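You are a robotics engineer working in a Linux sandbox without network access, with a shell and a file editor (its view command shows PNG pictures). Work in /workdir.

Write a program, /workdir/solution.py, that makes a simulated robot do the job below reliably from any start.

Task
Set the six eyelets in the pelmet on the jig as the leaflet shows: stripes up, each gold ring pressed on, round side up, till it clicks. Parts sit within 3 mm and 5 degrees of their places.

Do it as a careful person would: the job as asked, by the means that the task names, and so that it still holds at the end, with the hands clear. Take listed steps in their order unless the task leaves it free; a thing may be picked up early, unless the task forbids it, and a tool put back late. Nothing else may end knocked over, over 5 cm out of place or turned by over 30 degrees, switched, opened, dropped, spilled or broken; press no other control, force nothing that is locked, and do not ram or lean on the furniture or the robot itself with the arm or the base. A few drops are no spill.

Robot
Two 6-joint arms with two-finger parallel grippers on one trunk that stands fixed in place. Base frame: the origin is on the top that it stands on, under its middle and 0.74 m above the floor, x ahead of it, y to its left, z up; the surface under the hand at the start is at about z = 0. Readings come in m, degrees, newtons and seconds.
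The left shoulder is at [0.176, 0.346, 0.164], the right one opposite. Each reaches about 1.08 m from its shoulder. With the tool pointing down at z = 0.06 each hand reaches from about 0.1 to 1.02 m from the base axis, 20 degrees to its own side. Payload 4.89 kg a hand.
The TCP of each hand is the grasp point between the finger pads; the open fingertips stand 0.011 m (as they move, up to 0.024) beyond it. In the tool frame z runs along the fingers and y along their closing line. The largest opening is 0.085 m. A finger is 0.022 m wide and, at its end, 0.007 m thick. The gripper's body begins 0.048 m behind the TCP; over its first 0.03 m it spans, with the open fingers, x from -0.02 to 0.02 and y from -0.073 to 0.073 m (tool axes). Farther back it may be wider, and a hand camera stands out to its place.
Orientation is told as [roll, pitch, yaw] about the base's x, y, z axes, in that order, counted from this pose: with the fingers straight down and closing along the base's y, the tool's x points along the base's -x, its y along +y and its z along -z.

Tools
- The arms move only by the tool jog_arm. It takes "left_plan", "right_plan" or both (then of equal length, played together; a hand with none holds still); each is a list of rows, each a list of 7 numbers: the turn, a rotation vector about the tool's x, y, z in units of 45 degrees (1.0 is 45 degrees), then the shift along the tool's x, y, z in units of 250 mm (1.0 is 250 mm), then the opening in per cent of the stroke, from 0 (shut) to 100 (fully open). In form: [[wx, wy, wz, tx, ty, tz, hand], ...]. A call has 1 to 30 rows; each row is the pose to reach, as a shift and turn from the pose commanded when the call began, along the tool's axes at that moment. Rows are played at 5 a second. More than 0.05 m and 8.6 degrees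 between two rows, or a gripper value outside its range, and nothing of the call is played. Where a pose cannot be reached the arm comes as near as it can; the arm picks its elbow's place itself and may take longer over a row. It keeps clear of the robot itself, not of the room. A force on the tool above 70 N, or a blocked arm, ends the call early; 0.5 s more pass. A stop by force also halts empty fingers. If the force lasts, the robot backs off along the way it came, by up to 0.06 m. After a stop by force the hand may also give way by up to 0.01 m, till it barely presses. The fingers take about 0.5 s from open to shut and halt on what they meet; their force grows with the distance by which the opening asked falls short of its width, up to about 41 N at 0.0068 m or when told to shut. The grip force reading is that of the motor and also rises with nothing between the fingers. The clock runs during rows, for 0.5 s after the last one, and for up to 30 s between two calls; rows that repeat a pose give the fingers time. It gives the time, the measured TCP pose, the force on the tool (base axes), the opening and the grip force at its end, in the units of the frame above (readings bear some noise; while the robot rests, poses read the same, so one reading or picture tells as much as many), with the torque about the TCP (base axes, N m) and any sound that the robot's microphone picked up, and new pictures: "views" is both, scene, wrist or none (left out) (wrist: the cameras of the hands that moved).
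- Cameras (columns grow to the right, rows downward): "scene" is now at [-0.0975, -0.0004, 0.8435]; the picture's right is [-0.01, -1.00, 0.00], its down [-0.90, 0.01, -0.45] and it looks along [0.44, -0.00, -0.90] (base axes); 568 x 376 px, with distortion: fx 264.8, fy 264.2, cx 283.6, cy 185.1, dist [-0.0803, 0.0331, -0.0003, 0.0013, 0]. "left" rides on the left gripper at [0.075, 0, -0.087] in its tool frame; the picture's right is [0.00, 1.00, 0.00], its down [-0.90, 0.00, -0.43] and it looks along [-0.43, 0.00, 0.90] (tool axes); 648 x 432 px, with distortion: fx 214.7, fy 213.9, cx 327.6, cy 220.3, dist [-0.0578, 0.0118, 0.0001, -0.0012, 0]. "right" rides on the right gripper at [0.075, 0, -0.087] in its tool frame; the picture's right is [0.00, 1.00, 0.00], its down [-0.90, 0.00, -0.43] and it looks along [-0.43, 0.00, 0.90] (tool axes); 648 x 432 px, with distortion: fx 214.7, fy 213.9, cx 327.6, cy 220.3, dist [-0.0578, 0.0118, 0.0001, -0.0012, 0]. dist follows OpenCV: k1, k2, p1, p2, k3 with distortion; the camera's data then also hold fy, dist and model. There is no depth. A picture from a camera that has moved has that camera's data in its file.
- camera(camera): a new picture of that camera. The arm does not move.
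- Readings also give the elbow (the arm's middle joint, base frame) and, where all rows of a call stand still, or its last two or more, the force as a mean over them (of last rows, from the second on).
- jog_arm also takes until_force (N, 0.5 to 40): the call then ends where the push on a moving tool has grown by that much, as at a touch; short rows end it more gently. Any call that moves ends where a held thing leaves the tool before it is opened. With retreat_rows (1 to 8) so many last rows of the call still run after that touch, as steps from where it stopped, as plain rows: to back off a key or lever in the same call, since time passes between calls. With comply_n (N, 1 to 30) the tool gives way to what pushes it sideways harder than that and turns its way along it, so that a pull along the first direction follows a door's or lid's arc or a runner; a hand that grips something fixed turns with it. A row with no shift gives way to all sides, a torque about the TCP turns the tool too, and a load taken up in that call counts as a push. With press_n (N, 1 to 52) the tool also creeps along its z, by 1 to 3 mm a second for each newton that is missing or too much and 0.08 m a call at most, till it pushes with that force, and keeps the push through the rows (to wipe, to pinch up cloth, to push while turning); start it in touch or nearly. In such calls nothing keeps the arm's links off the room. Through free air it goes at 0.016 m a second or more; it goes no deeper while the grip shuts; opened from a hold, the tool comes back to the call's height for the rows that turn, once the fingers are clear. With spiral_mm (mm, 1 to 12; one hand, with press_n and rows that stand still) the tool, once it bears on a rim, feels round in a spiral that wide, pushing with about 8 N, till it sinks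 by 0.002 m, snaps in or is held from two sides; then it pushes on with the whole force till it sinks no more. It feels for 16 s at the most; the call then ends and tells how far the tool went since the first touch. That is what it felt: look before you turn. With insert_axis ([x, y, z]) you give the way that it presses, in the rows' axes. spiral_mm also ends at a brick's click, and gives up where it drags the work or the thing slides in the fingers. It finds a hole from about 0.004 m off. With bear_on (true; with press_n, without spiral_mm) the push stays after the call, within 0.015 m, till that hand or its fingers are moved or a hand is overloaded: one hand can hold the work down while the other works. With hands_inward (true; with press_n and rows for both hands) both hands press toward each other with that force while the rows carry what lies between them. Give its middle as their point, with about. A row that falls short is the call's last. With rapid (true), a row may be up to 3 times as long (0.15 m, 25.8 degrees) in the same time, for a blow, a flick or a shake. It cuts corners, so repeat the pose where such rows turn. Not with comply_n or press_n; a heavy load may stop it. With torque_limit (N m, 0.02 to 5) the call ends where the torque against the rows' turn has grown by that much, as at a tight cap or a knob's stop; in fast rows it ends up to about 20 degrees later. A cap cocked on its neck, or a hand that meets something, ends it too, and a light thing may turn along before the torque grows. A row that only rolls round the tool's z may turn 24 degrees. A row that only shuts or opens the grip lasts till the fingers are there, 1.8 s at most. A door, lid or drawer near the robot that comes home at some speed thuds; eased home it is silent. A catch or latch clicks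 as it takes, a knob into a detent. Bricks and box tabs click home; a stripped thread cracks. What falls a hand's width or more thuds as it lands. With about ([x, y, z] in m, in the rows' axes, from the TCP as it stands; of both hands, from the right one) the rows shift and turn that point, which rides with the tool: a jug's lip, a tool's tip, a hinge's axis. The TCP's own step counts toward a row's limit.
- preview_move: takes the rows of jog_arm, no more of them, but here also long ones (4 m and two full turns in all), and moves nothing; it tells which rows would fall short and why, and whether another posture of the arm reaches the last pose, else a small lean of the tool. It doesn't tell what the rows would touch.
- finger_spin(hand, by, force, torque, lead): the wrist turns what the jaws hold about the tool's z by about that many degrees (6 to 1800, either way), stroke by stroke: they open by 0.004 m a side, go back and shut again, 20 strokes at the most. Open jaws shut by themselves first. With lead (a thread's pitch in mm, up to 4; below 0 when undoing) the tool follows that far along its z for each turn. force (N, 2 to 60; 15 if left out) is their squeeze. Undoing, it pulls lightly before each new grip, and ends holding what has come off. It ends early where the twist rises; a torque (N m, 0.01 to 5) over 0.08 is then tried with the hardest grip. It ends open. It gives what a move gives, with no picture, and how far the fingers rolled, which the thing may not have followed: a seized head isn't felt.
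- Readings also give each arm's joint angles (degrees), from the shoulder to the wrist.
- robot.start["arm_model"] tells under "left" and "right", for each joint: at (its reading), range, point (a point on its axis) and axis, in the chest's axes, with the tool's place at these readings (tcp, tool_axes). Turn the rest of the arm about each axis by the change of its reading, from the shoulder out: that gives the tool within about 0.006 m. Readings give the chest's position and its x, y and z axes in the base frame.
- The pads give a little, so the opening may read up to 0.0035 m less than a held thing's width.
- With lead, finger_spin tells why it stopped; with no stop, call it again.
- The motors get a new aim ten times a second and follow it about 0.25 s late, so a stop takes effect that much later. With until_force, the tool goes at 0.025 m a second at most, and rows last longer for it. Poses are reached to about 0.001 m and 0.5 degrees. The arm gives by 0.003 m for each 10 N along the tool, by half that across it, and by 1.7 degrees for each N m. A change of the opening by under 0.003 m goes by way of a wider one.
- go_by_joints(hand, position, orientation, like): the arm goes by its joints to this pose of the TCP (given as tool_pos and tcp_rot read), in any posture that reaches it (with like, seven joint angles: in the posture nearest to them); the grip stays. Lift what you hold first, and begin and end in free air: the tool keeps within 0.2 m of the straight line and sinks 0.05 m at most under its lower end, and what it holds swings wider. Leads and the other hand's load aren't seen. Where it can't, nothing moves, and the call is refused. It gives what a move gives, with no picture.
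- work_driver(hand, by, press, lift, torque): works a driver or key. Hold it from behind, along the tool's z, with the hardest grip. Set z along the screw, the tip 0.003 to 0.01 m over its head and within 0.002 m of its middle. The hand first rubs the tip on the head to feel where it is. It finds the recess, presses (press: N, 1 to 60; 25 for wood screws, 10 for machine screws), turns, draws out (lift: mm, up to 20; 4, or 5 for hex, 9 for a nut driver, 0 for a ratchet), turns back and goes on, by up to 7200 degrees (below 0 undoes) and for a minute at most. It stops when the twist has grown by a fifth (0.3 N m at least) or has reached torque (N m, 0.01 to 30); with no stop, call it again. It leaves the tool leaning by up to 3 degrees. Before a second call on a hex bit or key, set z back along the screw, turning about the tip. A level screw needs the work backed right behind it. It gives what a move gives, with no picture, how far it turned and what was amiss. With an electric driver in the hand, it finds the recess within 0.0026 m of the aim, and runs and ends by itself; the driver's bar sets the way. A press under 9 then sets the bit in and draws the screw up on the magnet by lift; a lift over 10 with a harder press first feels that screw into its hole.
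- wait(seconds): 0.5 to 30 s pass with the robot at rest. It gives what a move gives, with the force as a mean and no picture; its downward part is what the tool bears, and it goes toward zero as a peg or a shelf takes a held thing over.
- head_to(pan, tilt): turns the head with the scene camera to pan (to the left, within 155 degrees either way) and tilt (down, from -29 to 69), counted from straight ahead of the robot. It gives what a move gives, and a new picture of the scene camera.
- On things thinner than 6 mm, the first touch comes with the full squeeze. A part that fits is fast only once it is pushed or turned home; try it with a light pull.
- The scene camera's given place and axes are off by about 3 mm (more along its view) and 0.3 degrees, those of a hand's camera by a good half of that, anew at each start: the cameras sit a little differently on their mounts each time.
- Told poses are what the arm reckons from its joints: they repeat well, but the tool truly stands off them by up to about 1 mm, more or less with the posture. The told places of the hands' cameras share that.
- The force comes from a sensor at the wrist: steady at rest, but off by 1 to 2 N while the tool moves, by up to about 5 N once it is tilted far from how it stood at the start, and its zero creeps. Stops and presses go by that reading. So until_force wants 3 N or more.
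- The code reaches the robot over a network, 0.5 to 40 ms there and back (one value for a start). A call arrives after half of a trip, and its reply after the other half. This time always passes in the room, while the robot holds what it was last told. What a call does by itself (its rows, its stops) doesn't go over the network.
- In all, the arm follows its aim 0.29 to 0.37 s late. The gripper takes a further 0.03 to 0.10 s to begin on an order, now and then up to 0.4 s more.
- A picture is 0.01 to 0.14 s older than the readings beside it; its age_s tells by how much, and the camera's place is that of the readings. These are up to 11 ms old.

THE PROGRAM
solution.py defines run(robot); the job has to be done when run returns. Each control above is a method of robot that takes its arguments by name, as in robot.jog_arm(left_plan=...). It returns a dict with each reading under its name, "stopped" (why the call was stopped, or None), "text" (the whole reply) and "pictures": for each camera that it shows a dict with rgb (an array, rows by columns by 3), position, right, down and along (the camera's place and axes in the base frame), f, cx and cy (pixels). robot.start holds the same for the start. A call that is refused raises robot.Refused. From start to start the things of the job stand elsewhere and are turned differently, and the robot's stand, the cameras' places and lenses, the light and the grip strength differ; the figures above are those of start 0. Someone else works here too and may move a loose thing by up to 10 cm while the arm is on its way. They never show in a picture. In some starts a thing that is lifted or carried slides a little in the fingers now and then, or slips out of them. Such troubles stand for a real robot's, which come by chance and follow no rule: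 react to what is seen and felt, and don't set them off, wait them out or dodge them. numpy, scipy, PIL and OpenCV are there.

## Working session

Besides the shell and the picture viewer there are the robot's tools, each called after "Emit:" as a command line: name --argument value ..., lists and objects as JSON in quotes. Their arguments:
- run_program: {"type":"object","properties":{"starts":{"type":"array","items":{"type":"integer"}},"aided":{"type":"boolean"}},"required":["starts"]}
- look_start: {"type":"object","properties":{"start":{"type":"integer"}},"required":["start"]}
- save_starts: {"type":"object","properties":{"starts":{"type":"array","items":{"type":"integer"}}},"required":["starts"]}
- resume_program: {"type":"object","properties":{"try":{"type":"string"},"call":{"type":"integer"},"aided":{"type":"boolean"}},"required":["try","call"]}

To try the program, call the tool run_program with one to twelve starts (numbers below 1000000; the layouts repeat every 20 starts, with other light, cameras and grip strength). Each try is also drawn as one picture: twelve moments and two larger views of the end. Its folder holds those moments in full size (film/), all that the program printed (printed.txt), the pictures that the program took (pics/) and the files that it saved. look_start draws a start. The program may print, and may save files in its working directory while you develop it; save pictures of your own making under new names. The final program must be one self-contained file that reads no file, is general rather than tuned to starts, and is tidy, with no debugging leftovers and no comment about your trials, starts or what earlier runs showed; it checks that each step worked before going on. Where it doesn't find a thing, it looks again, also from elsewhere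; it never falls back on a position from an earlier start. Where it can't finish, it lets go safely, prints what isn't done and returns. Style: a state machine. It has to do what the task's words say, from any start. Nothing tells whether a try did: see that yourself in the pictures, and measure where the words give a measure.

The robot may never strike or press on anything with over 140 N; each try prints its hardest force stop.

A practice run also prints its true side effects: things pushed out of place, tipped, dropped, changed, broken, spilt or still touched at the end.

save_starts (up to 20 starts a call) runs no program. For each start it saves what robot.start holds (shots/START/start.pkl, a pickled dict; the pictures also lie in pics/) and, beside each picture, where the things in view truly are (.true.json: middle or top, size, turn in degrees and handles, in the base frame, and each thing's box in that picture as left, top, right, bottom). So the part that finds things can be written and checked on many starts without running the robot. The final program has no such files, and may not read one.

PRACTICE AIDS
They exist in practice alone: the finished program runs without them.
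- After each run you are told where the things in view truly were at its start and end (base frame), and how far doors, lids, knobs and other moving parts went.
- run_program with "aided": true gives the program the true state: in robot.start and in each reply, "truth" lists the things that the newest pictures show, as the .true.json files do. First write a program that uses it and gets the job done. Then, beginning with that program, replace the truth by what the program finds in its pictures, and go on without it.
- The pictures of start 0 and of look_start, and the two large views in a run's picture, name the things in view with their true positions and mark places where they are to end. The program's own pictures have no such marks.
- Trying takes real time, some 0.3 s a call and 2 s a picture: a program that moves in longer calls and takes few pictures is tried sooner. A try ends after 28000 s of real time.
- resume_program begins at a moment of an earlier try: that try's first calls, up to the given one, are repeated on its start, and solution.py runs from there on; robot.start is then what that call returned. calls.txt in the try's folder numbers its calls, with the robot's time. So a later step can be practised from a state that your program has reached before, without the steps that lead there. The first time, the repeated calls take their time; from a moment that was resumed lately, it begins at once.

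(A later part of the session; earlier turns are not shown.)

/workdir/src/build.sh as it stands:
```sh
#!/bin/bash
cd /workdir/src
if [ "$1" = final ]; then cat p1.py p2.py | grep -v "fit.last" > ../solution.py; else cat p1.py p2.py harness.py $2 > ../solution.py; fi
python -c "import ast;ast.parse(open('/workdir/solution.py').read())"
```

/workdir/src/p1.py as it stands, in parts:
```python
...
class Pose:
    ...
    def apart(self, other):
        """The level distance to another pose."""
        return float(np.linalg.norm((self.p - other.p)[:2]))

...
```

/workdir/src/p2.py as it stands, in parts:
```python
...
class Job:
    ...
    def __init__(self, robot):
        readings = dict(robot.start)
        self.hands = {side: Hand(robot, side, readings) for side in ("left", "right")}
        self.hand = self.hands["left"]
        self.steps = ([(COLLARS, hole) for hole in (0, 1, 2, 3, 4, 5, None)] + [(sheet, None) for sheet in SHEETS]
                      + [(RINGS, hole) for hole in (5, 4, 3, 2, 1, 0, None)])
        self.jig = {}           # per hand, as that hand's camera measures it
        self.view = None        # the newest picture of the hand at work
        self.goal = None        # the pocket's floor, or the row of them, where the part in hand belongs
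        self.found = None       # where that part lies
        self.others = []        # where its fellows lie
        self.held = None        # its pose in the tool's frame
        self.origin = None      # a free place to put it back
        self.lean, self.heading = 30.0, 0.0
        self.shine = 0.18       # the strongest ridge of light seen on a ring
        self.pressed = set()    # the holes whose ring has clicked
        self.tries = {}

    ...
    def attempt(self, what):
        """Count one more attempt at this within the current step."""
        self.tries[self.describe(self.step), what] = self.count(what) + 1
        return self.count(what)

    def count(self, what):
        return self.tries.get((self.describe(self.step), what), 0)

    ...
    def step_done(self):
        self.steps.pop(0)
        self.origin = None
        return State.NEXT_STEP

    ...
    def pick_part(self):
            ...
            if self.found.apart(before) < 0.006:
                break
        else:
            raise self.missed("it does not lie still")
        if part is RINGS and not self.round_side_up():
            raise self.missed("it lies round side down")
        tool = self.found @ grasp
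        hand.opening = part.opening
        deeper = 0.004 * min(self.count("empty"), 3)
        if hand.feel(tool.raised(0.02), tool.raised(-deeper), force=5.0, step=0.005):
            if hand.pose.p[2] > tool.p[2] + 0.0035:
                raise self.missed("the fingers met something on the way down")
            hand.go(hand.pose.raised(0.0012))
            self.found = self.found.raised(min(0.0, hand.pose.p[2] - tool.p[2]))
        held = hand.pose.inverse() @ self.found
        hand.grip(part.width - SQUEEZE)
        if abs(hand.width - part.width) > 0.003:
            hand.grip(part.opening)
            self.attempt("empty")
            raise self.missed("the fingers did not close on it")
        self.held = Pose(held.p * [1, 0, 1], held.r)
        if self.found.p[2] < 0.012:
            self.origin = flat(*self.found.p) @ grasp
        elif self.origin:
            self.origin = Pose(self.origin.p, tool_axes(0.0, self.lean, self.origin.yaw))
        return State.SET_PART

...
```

Emit:
run_program --starts '[100,101,102,103]'

```text
start 100: the program ran to its end; ended at 423 s after 247 calls; force stops 0; side effects: none; picture: runs/028_start100/film.png
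truly, at the start (base frame, m): buckram strip middle [0.414, 0.277, 0.025], turned -90.0 degrees; striped pelmet middle [0.41, -0.215, 0.026], turned -90.0 degrees; eyelet collar middle [0.198, 0.373, 0.014], turned -89.0 degrees; eyelet collar middle [0.2, 0.3, 0.014], turned -89.0 degrees; eyelet collar middle [0.269, 0.447, 0.014], turned -89.0 degrees; eyelet collar middle [0.27, 0.374, 0.014], turned -89.0 degrees; eyelet collar middle [0.272, 0.301, 0.014], turned -89.0 degrees; eyelet ring middle [0.203, -0.379, 0.009], turned -90.0 degrees; eyelet ring middle [0.203, -0.452, 0.009], turned -90.0 degrees; eyelet ring middle [0.276, -0.306, 0.009], turned -90.0 degrees; eyelet ring middle [0.275, -0.379, 0.009], turned -90.0 degrees; eyelet ring middle [0.275, -0.452, 0.009], turned -90.0 degrees; leaflet middle [0.595, 0.045, 0.133], turned -92.0 degrees; pelmet rest middle [0.41, -0.215, 0.012], turned -90.0 degrees; buckram rest middle [0.414, 0.277, 0.012], turned -90.0 degrees; eyelet setting jig middle [0.245, 0.01, 0.019], turned -90.0 degrees
truly, at the end (base frame, m): buckram strip middle [0.271, 0.01, 0.029], turned -90.0 degrees; striped pelmet middle [0.243, 0.011, 0.031], turned -90.0 degrees; eyelet collar middle [0.27, 0.185, 0.029], turned -130.0 degrees; eyelet collar middle [0.27, 0.045, 0.029], turned -100.0 degrees; eyelet collar middle [0.27, -0.095, 0.029], turned -78.0 degrees; eyelet collar middle [0.27, 0.115, 0.029], turned -127.0 degrees; eyelet collar middle [0.271, -0.025, 0.029], turned -106.0 degrees; eyelet collar middle [0.271, -0.165, 0.029], turned -89.0 degrees; eyelet ring middle [0.271, -0.025, 0.037], turned -77.0 degrees; eyelet ring middle [0.271, -0.165, 0.037], turned -48.0 degrees; eyelet ring middle [0.27, 0.185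, 0.037], turned -88.0 degrees; eyelet ring middle [0.27, -0.095, 0.037], turned -52.0 degrees; buckram rest middle [0.414, 0.277, 0.012], turned -90.0 degrees; front ring tray middle [0.239, -0.379, 0.005], turned -91.0 degrees; back ring tray middle [0.234, 0.374, 0.005], turned -89.0 degrees; pelmet rest middle [0.41, -0.215, 0.012], turned -90.0 degrees
strip: the left hand was stopped: stopped in row 11 (left hand): the held thing left the tool; the commanded pose is now the measured one

start 101: the program ran to its end; ended at 372 s after 233 calls; force stops 0; side effects: none; picture: runs/028_start101/film.png
truly, at the start (base frame, m): buckram strip middle [0.414, 0.257, 0.025], turned -93.0 degrees; striped pelmet middle [0.409, -0.215, 0.026], turned -90.0 degrees; eyelet collar middle [0.216, 0.463, 0.014], turned -90.0 degrees; eyelet collar middle [0.216, 0.39, 0.014], turned -90.0 degrees; eyelet collar middle [0.216, 0.317, 0.014], turned -90.0 degrees; eyelet collar middle [0.288, 0.463, 0.014], turned -90.0 degrees; eyelet collar middle [0.288, 0.39, 0.014], turned -90.0 degrees; eyelet collar middle [0.288, 0.317, 0.014], turned -90.0 degrees; eyelet ring middle [0.198, -0.301, 0.009], turned -86.0 degrees; eyelet ring middle [0.202, -0.374, 0.009], turned -86.0 degrees; eyelet ring middle [0.207, -0.447, 0.009], turned -86.0 degrees; eyelet ring middle [0.27, -0.297, 0.009], turned -86.0 degrees; eyelet ring middle [0.274, -0.37, 0.009], turned -86.0 degrees; eyelet ring middle [0.279, -0.443, 0.009], turned -86.0 degrees; leaflet middle [0.588, 0.05, 0.133], turned -90.0 degrees; pelmet rest middle [0.41, -0.215, 0.012], turned -90.0 degrees
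truly, at the end (base frame, m): buckram strip middle [0.27, 0.009, 0.029], turned -90.0 degrees; striped pelmet middle [0.243, 0.01, 0.031], turned -90.0 degrees; eyelet collar middle [0.271, 0.185, 0.029], turned -135.0 degrees; eyelet collar middle [0.271, 0.044, 0.029], turned -107.0 degrees; eyelet collar middle [0.27, -0.095, 0.029], turned -76.0 degrees; eyelet collar middle [0.27, 0.114, 0.029], turned -132.0 degrees; eyelet collar middle [0.271, -0.025, 0.029], turned -111.0 degrees; eyelet collar middle [0.271, -0.165, 0.029], turned -96.0 degrees; eyelet ring middle [0.27, 0.114, 0.037], turned -97.0 degrees; eyelet ring middle [0.271, -0.025, 0.037], turned -72.0 degrees; eyelet ring middle [0.271, -0.165, 0.037], turned -47.0 degrees; eyelet ring middle [0.271, 0.185, 0.037], turned -87.0 degrees; eyelet ring middle [0.271, 0.044, 0.037], turned -69.0 degrees; eyelet ring middle [0.27, -0.095, 0.037], turned -51.0 degrees; buckram rest middle [0.414, 0.257, 0.012], turned -93.0 degrees; back ring tray middle [0.252, 0.39, 0.005], turned -90.0 degrees
collar 2: it is no longer in the fingers

start 102: the program ran to its end; ended at 214 s after 118 calls; force stops 0; side effects: none; picture: runs/028_start102/film.png
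truly, at the start (base frame, m): buckram strip middle [0.406, 0.272, 0.025], turned -89.0 degrees; striped pelmet middle [0.395, -0.22, 0.026], turned -91.0 degrees; eyelet collar middle [0.206, 0.452, 0.014], turned -92.0 degrees; eyelet collar middle [0.203, 0.379, 0.014], turned -92.0 degrees; eyelet collar middle [0.2, 0.306, 0.014], turned -92.0 degrees; eyelet collar middle [0.277, 0.45, 0.014], turned -92.0 degrees; eyelet collar middle [0.275, 0.377, 0.014], turned -92.0 degrees; eyelet collar middle [0.272, 0.304, 0.014], turned -92.0 degrees; eyelet ring middle [0.214, -0.29, 0.009], turned -90.0 degrees; eyelet ring middle [0.214, -0.363, 0.009], turned -90.0 degrees; eyelet ring middle [0.214, -0.436, 0.009], turned -90.0 degrees; eyelet ring middle [0.286, -0.29, 0.009], turned -90.0 degrees; eyelet ring middle [0.286, -0.363, 0.009], turned -90.0 degrees; eyelet ring middle [0.286, -0.436, 0.009], turned -90.0 degrees; leaflet middle [0.585, 0.028, 0.133], turned -89.0 degrees; back ring tray middle [0.239, 0.378, 0.005], turned -92.0 degrees
truly, at the end (base frame, m): buckram strip middle [0.406, 0.272, 0.025], turned -89.0 degrees; striped pelmet middle [0.395, -0.22, 0.026], turned -91.0 degrees; eyelet collar middle [0.203, 0.38, 0.014], turned -92.0 degrees; eyelet collar middle [0.266, 0.326, 0.014], turned -89.0 degrees; eyelet collar middle [0.27, -0.165, 0.029], turned -93.0 degrees; eyelet ring middle [0.214, -0.29, 0.009], turned -90.0 degrees; eyelet ring middle [0.214, -0.363, 0.009], turned -90.0 degrees; eyelet ring middle [0.214, -0.436, 0.009], turned -90.0 degrees; eyelet ring middle [0.286, -0.29, 0.009], turned -90.0 degrees; eyelet ring middle [0.286, -0.363, 0.009], turned -90.0 degrees; eyelet ring middle [0.286, -0.436, 0.009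], turned -90.0 degrees; buckram rest middle [0.406, 0.272, 0.012], turned -89.0 degrees; front ring tray middle [0.25, -0.363, 0.005], turned -90.0 degrees; back ring tray middle [0.239, 0.378, 0.005], turned -92.0 degrees; pelmet rest middle [0.395, -0.22, 0.012], turned -91.0 degrees; thread guide post middle [0.21, -0.62, 0.027], turned -90.0 degrees
collar 2: the fingers did not close on it
collar 2: the fingers did not close on it
collar 2: the fingers did not close on it
collar 2: the fingers did not close on it
collar 2: the fingers did not close on it
collar 2: the fingers did not close on it
collar 2: the fingers did not close on it
collar 2: the fingers did not close on it
Not done: collar 2, collar 3, collar 4, collar 5, collar 6, check of the collars, strip, pelmet, ring 6, ring 5, ring 4, ring 3, ring 2, ring 1, check of the rings

start 103: the program ran to its end; ended at 380 s after 228 calls; force stops 0; side effects: none; picture: runs/028_start103/film.png
truly, at the start (base frame, m): buckram strip middle [0.41, 0.235, 0.025], turned -90.0 degrees; striped pelmet middle [0.419, -0.259, 0.026], turned -92.0 degrees; eyelet collar middle [0.211, 0.458, 0.014], turned -89.0 degrees; eyelet collar middle [0.213, 0.385, 0.014], turned -89.0 degrees; eyelet collar middle [0.214, 0.312, 0.014], turned -89.0 degrees; eyelet collar middle [0.283, 0.459, 0.014], turned -89.0 degrees; eyelet collar middle [0.285, 0.386, 0.014], turned -89.0 degrees; eyelet collar middle [0.286, 0.313, 0.014], turned -89.0 degrees; eyelet ring middle [0.213, -0.304, 0.009], turned -93.0 degrees; eyelet ring middle [0.209, -0.377, 0.009], turned -93.0 degrees; eyelet ring middle [0.204, -0.45, 0.009], turned -93.0 degrees; eyelet ring middle [0.284, -0.308, 0.009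], turned -93.0 degrees; eyelet ring middle [0.28, -0.381, 0.009], turned -93.0 degrees; eyelet ring middle [0.276, -0.454, 0.009], turned -93.0 degrees; leaflet middle [0.611, -0.033, 0.133], turned -89.0 degrees; pelmet rest middle [0.42, -0.259, 0.012], turned -92.0 degrees
truly, at the end (base frame, m): buckram strip middle [0.27, 0.01, 0.029], turned -90.0 degrees; striped pelmet middle [0.243, 0.01, 0.031], turned -90.0 degrees; eyelet collar middle [0.27, 0.186, 0.029], turned -132.0 degrees; eyelet collar middle [0.269, 0.045, 0.029], turned -105.0 degrees; eyelet collar middle [0.269, -0.095, 0.029], turned -84.0 degrees; eyelet collar middle [0.27, 0.115, 0.029], turned -130.0 degrees; eyelet collar middle [0.27, -0.025, 0.029], turned -110.0 degrees; eyelet collar middle [0.27, -0.165, 0.029], turned -94.0 degrees; eyelet ring middle [0.27, 0.186, 0.037], turned -100.0 degrees; eyelet ring middle [0.269, 0.045, 0.037], turned -79.0 degrees; eyelet ring middle [0.27, -0.165, 0.037], turned -51.0 degrees; eyelet ring middle [0.27, 0.115, 0.037], turned -90.0 degrees; eyelet ring middle [0.27, -0.025, 0.037], turned -72.0 degrees; eyelet ring middle [0.269, -0.095, 0.037], turned -54.0 degrees; pelmet rest middle [0.42, -0.259, 0.012], turned -92.0 degrees; back ring tray middle [0.249, 0.385, 0.005], turned -89.0 degrees
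```

View /workdir/runs/028_start102/film.png

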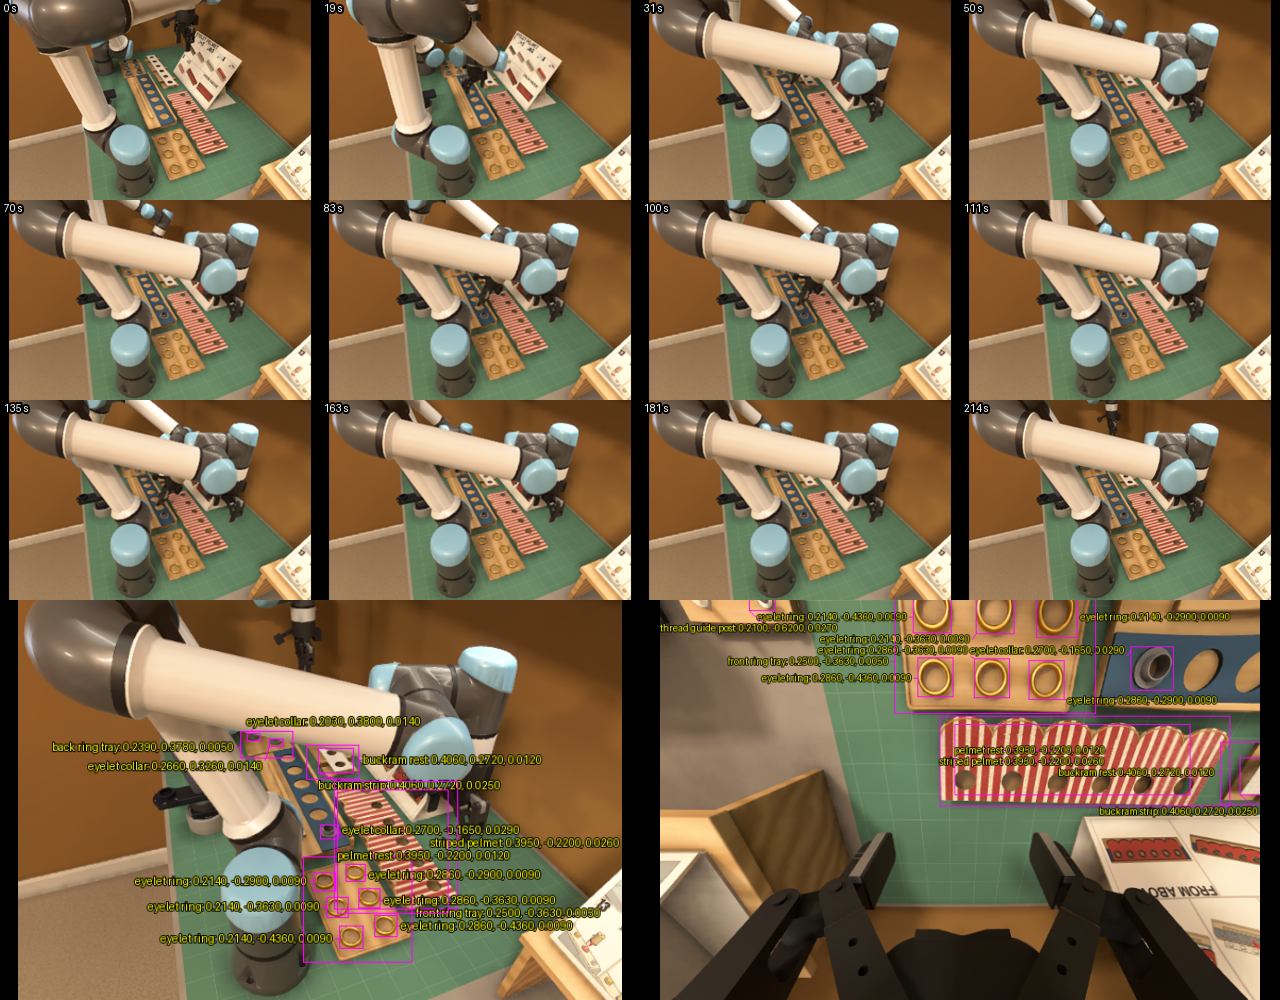

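```bash
cd /workdir/runs/028_start102; ls . pics | head -70; sed -n 30,62p calls.txt | cut -c1-260
```

```text
.:
calls.txt
film
film.png
pics
printed.txt
solution.py

pics:
000_left.json
000_left.png
000_right.json
000_right.png
000_scene.json
000_scene.png
006_right.json
006_right.png
007_right.json
007_right.png
009_right.json
009_right.png
010_right.json
010_right.png
012_right.json
012_right.png
015_left.json
015_left.png
016_left.json
016_left.png
018_left.json
018_left.png
019_left.json
019_left.png
021_left.json
021_left.png
022_left.json
022_left.png
024_left.json
024_left.png
026_left.json
026_left.png
030_left.json
030_left.png
039_left.json
039_left.png
040_left.json
040_left.png
041_left.json
041_left.png
044_left.json
044_left.png
052_left.json
052_left.png
054_left.json
054_left.png
056_left.json
056_left.png
065_left.json
065_left.png
067_left.json
067_left.png
069_left.json
069_left.png
078_left.json
078_left.png
079_left.json
079_left.png
082_left.json
082_left.png
091_left.json
30 66.3 s jog_arm
31 69.8 s jog_arm
32 70.3 s preview_move
33 72.3 s jog_arm
34 74.8 s jog_arm
35 76.1 s jog_arm
36 77.3 s jog_arm
37 78.4 s jog_arm
38 78.4 s preview_move
39 79.7 s jog_arm
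40 83.0 s jog_arm
41 86.5 s jog_arm
42 86.8 s preview_move
43 88.5 s jog_arm
44 91.1 s jog_arm
45 92.4 s jog_arm
46 94.2 s jog_arm
47 95.2 s jog_arm
48 95.3 s preview_move
49 96.5 s jog_arm
50 99.8 s jog_arm
51 103.3 s jog_arm
52 103.6 s preview_move
53 105.5 s jog_arm
54 108.3 s jog_arm
55 109.6 s jog_arm
56 111.3 s jog_arm
57 112.4 s jog_arm
58 112.4 s preview_move
59 113.7 s jog_arm
60 117.0 s jog_arm
61 120.5 s jog_arm
62 120.8 s preview_move
```

```bash
cd /workdir && cp solution.py src/final_v1.py.bak && src/build.sh dev
```

```text
(no output)
```

Emit:
run_program --starts '[102]' --aided true

```text
start 102: the program ran to its end; ended at 406 s after 245 calls; force stops 0; side effects: none; picture: runs/029_start102/film.png
truly, at the start (base frame, m): buckram strip middle [0.406, 0.272, 0.025], turned -89.0 degrees; striped pelmet middle [0.395, -0.22, 0.026], turned -91.0 degrees; eyelet collar middle [0.206, 0.452, 0.014], turned -92.0 degrees; eyelet collar middle [0.203, 0.379, 0.014], turned -92.0 degrees; eyelet collar middle [0.2, 0.306, 0.014], turned -92.0 degrees; eyelet collar middle [0.277, 0.45, 0.014], turned -92.0 degrees; eyelet collar middle [0.275, 0.377, 0.014], turned -92.0 degrees; eyelet collar middle [0.272, 0.304, 0.014], turned -92.0 degrees; eyelet ring middle [0.214, -0.29, 0.009], turned -90.0 degrees; eyelet ring middle [0.214, -0.363, 0.009], turned -90.0 degrees; eyelet ring middle [0.214, -0.436, 0.009], turned -90.0 degrees; eyelet ring middle [0.286, -0.29, 0.009], turned -90.0 degrees; eyelet ring middle [0.286, -0.363, 0.009], turned -90.0 degrees; eyelet ring middle [0.286, -0.436, 0.009], turned -90.0 degrees; leaflet middle [0.585, 0.028, 0.133], turned -89.0 degrees; back ring tray middle [0.239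, 0.378, 0.005], turned -92.0 degrees
truly, at the end (base frame, m): buckram strip middle [0.272, 0.011, 0.029], turned -90.0 degrees; striped pelmet middle [0.243, 0.011, 0.031], turned -90.0 degrees; eyelet collar middle [0.271, 0.044, 0.029], turned -135.0 degrees; eyelet collar middle [0.271, 0.115, 0.029], turned -87.0 degrees; eyelet collar middle [0.271, -0.094, 0.029], turned -82.0 degrees; eyelet collar middle [0.27, 0.186, 0.029], turned -131.0 degrees; eyelet collar middle [0.271, -0.025, 0.029], turned -111.0 degrees; eyelet collar middle [0.271, -0.165, 0.029], turned -94.0 degrees; eyelet ring middle [0.271, 0.115, 0.037], turned -100.0 degrees; eyelet ring middle [0.271, -0.025, 0.037], turned -80.0 degrees; eyelet ring middle [0.271, -0.165, 0.037], turned -54.0 degrees; eyelet ring middle [0.27, 0.186, 0.037], turned -90.0 degrees; eyelet ring middle [0.271, 0.044, 0.037], turned -75.0 degrees; eyelet ring middle [0.271, -0.094, 0.037], turned -56.0 degrees; buckram rest middle [0.406, 0.272, 0.012], turned -89.0 degrees; front ring tray middle [0.25, -0.363, 0.005], turned -90.0 degrees
END t 405.5 calls 245 finished True {}
```

```bash
cd /workdir/runs/028_start102; cat calls.txt | sed -n 20,70p | tr '\n' ';'; echo; ls pics/*.png | tr '\n' ' '; cat pics/041_left.json; python - <<'E'
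import cv2,numpy as np
ims=[]
for n in ('022','024','026','030','039','040','041','044','052','054','056','069'):
    im=cv2.imread(f'pics/{n}_left.png')[::-1,::-1].copy(); im=cv2.resize(im,None,fx=.66,fy=.66,interpolation=cv2.INTER_AREA); cv2.putText(im,n,(4,20),0,.7,(0,255,255),2); ims.append(im)
cv2.imwrite('/workdir/v/a.png',np.vstack([np.hstack(ims[k:k+3]) for k in range(0,12,3)]))
E
```

```text
20 52.1 s jog_arm;21 53.4 s jog_arm;22 57.3 s jog_arm;23 58.2 s jog_arm;24 59.0 s jog_arm;25 59.9 s jog_arm;26 61.4 s jog_arm;27 62.7 s jog_arm;28 63.5 s jog_arm;29 64.8 s jog_arm;30 66.3 s jog_arm;31 69.8 s jog_arm;32 70.3 s preview_move;33 72.3 s jog_arm;34 74.8 s jog_arm;35 76.1 s jog_arm;36 77.3 s jog_arm;37 78.4 s jog_arm;38 78.4 s preview_move;39 79.7 s jog_arm;40 83.0 s jog_arm;41 86.5 s jog_arm;42 86.8 s preview_move;43 88.5 s jog_arm;44 91.1 s jog_arm;45 92.4 s jog_arm;46 94.2 s jog_arm;47 95.2 s jog_arm;48 95.3 s preview_move;49 96.5 s jog_arm;50 99.8 s jog_arm;51 103.3 s jog_arm;52 103.6 s preview_move;53 105.5 s jog_arm;54 108.3 s jog_arm;55 109.6 s jog_arm;56 111.3 s jog_arm;57 112.4 s jog_arm;58 112.4 s preview_move;59 113.7 s jog_arm;60 117.0 s jog_arm;61 120.5 s jog_arm;62 120.8 s preview_move;63 122.3 s jog_arm;64 125.4 s jog_arm;65 126.3 s jog_arm;66 127.6 s jog_arm;67 129.3 s jog_arm;68 130.3 s jog_arm;69 130.4 s preview_move;70 131.7 s jog_arm;
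pics/000_left.png pics/000_right.png pics/000_scene.png pics/006_right.png pics/007_right.png pics/009_right.png pics/010_right.png pics/012_right.png pics/015_left.png pics/016_left.png pics/018_left.png pics/019_left.png pics/021_left.png pics/022_left.png pics/024_left.png pics/026_left.png pics/030_left.png pics/039_left.png pics/040_left.png pics/041_left.png pics/044_left.png pics/052_left.png pics/054_left.png pics/056_left.png pics/065_left.png pics/067_left.png pics/069_left.png pics/078_left.png pics/079_left.png pics/082_left.png pics/091_left.png pics/093_left.png pics/095_left.png pics/104_left.png pics/106_left.png pics/108_left.png pics/116_left.png pics/118_left.png pics/120_left.png pics/129_left.png pics/130_left.png pics/133_left.png pics/142_left.png {"position": [0.3206, 0.3402, 0.2221], "right": [0.0029, 1.0, -0.0012], "down": [0.9967, -0.0029, -0.0807], "along": [-0.0807, -0.0009, -0.9967], "f": 214.7, "cx": 327.6, "cy": 220.3, "fy": 213.9, "dist": [-0.0578, 0.0118, 0.0001, -0.0012, 0], "model": "radial", "age_s": 0.076}
```

View /workdir/v/a.png

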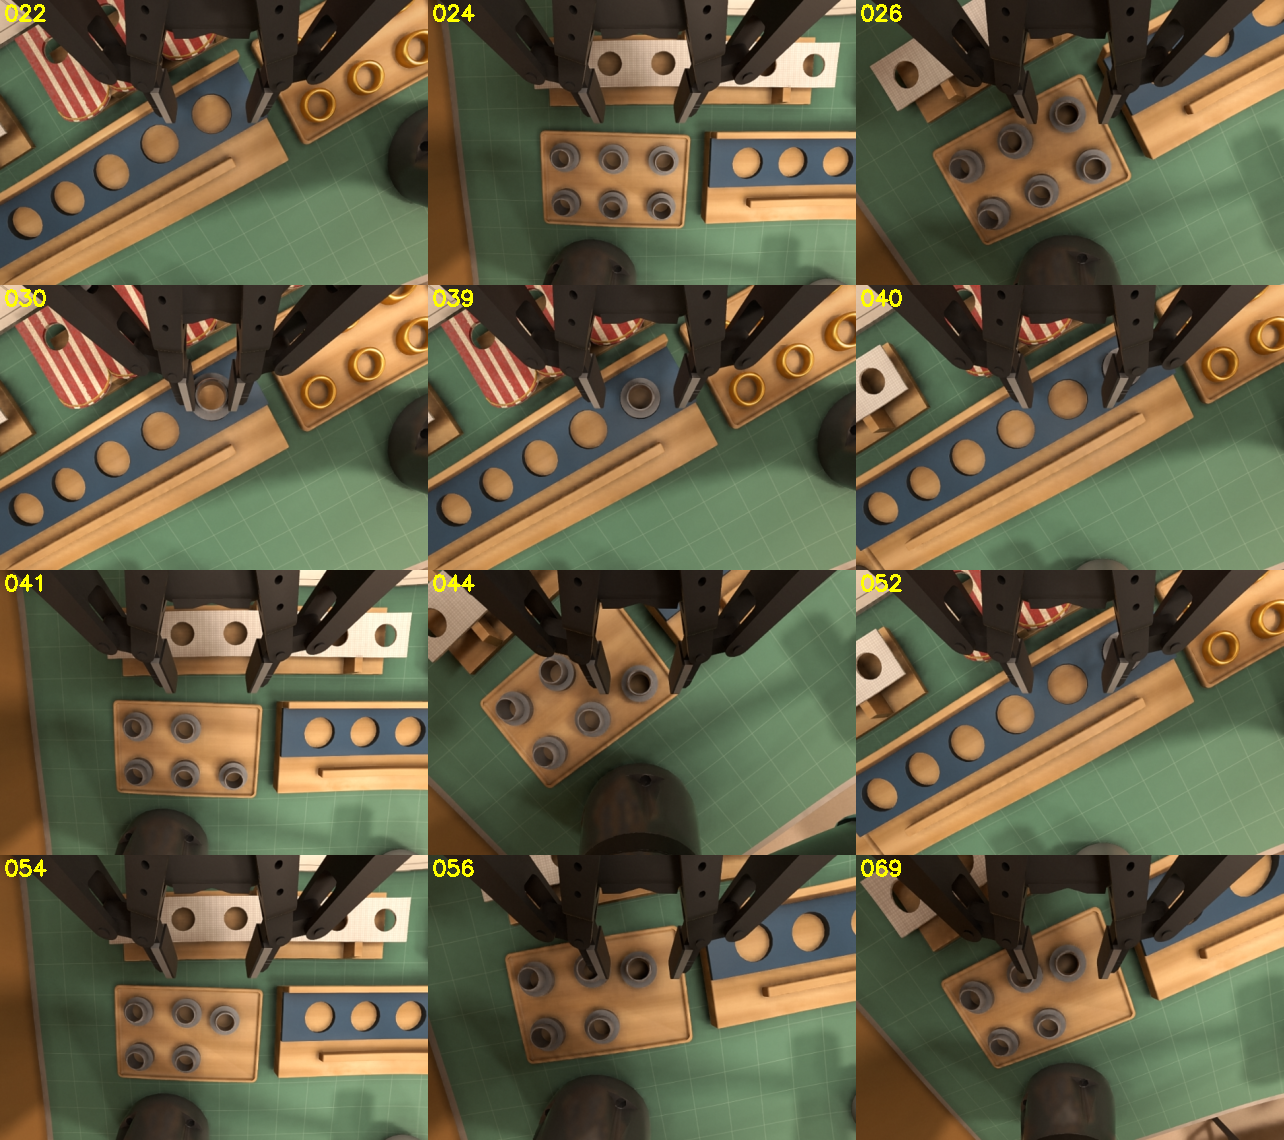

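```bash
cd /workdir && cat > solution.py <<'E'
def run(robot):
    print({k: v for k, v in robot.start.items() if k.startswith("left_") and "joint" not in k})
E
cat dev/mk.py
```

```text
# mk.py run first last side [extra.py]: solution.py for resume_program
import sys,subprocess; sys.path.insert(0,'/workdir/dev')
import pickle
run,first,last,side=sys.argv[1:5]
R=pickle.load(open(f'/workdir/runs/{run}/rec.pkl','rb'))
mount={list(r['pics'])[-1]:tuple(a.tolist() for a in r['mount']) for r in R if not r['tag'].startswith('find_jig')}
if 'right' not in mount:
    sys.path.insert(0,'/workdir/src'); from pv import *
    V=[mkview(r) for r in recs(run)[:5]]; J=Pose(*R[-1]['jig']['right'])
    fit(V,JIG.edges,J,(0.01,0.01,0.0003,0.01,0.01,3),0.005,calibrate=True); m=V[0].told.inverse()@V[0].camera; mount['right']=(m.p.tolist(),m.r.tolist())
D=dict(read={},jig={k:tuple(a.tolist() for a in v) for k,v in R[-1]['jig'].items()},mount=mount,first=int(first),last=int(last),side=side)
src=''.join(open('/workdir/src/'+f).read() for f in ['p1.py','p2.py','harness.py']+sys.argv[5:])
open('/workdir/solution.py','w').write(src+f'\nRESUME = {D!r}\n')
```

Emit:
resume_program --try "028_start102" --call 55

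```text
start 102: the program ran to its end; ended at 110 s after 0 calls; force stops 0; side effects: ey back2 is still touched; picture: runs/030_start102/film.png
truly, at the start (base frame, m): buckram strip middle [0.406, 0.272, 0.025], turned -89.0 degrees; striped pelmet middle [0.395, -0.22, 0.026], turned -91.0 degrees; eyelet collar middle [0.206, 0.452, 0.014], turned -92.0 degrees; eyelet collar middle [0.203, 0.379, 0.014], turned -92.0 degrees; eyelet collar middle [0.2, 0.306, 0.014], turned -92.0 degrees; eyelet collar middle [0.277, 0.45, 0.014], turned -92.0 degrees; eyelet collar middle [0.275, 0.377, 0.014], turned -92.0 degrees; eyelet collar middle [0.272, 0.304, 0.014], turned -92.0 degrees; eyelet ring middle [0.214, -0.29, 0.009], turned -90.0 degrees; eyelet ring middle [0.214, -0.363, 0.009], turned -90.0 degrees; eyelet ring middle [0.214, -0.436, 0.009], turned -90.0 degrees; eyelet ring middle [0.286, -0.29, 0.009], turned -90.0 degrees; eyelet ring middle [0.286, -0.363, 0.009], turned -90.0 degrees; eyelet ring middle [0.286, -0.436, 0.009], turned -90.0 degrees; leaflet middle [0.585, 0.028, 0.133], turned -89.0 degrees; back ring tray middle [0.239, 0.378, 0.005], turned -92.0 degrees
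truly, at the end (base frame, m): buckram strip middle [0.406, 0.272, 0.025], turned -89.0 degrees; striped pelmet middle [0.395, -0.22, 0.026], turned -91.0 degrees; eyelet collar middle [0.205, 0.453, 0.014], turned -92.0 degrees; eyelet collar middle [0.203, 0.38, 0.014], turned -92.0 degrees; eyelet collar middle [0.265, 0.324, 0.014], turned -88.0 degrees; eyelet collar middle [0.277, 0.45, 0.014], turned -92.0 degrees; eyelet collar middle [0.275, 0.377, 0.014], turned -92.0 degrees; eyelet collar middle [0.27, -0.165, 0.029], turned -93.0 degrees; eyelet ring middle [0.214, -0.29, 0.009], turned -90.0 degrees; eyelet ring middle [0.214, -0.363, 0.009], turned -90.0 degrees; eyelet ring middle [0.214, -0.436, 0.009], turned -90.0 degrees; eyelet ring middle [0.286, -0.29, 0.009], turned -90.0 degrees; eyelet ring middle [0.286, -0.363, 0.009], turned -90.0 degrees; eyelet ring middle [0.286, -0.436, 0.009], turned -90.0 degrees; back ring tray middle [0.239, 0.378, 0.005], turned -92.0 degrees; buckram rest middle [0.406, 0.272, 0.012], turned -89.0 degrees
{'left_tool_pos': [0.2745, 0.3195, 0.0299], 'left_tcp_rot': [-0.3, 40.2, -25.6], 'left_contact_force': [0.7, -0.5, -1.3], 'left_mean force': [0.63, -0.22, -1.43], 'left_wrist_torque': [0.11, 0.17, -0.05], 'left_grip_width': 0.0435, 'left_finger_force': 26.9, 'left_elbow': [0.1099, 0.408, 0.586]}
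```

```bash
cd /workdir/src && python - <<'E'
p=open('p2.py').read()
p=p.replace('''        deeper = 0.004 * min(self.count("empty"), 3)
''','''        deeper = 0.004 * (sum(self.found.apart(place) < 0.008 for place in self.failed) % 4)
''')
p=p.replace('''            self.attempt("empty")
''','''            self.failed.append(self.found)
''')
p=p.replace('''        self.held = None        # its pose in the tool's frame
''','''        self.failed = []        # where the fingers closed in vain; there they feel deeper next time
        self.held = None        # its pose in the tool's frame
''')
p=p.replace('''        self.steps.pop(0)
        self.origin = None
''','''        self.steps.pop(0)
        self.origin, self.failed = None, []
''')
p=p.replace('''        self.others = []        # where its fellows lie
        self.failed = []        # where the fingers closed in vain; there they feel deeper next time
        self.held = None        # its pose in the tool's frame
        self.origin = None      # a free place to put it back
''','''        self.held = None        # its pose in the tool's frame
        self.origin = None      # a free place to put it back
        self.others = []        # where its fellows lie
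        self.failed = []        # where the fingers closed in vain; there they feel deeper next time
''')
open('p2.py','w').write(p)
E
./build.sh dev; grep -n "failed" p2.py
```

```text
210:        self.failed = []        # where the fingers closed in vain; there they feel deeper next time
285:        self.origin, self.failed = None, []
449:        deeper = 0.004 * (sum(self.found.apart(place) < 0.008 for place in self.failed) % 4)
459:            self.failed.append(self.found)
474:        """The setback of a grasp that failed; another one is preferred from now on."""
```

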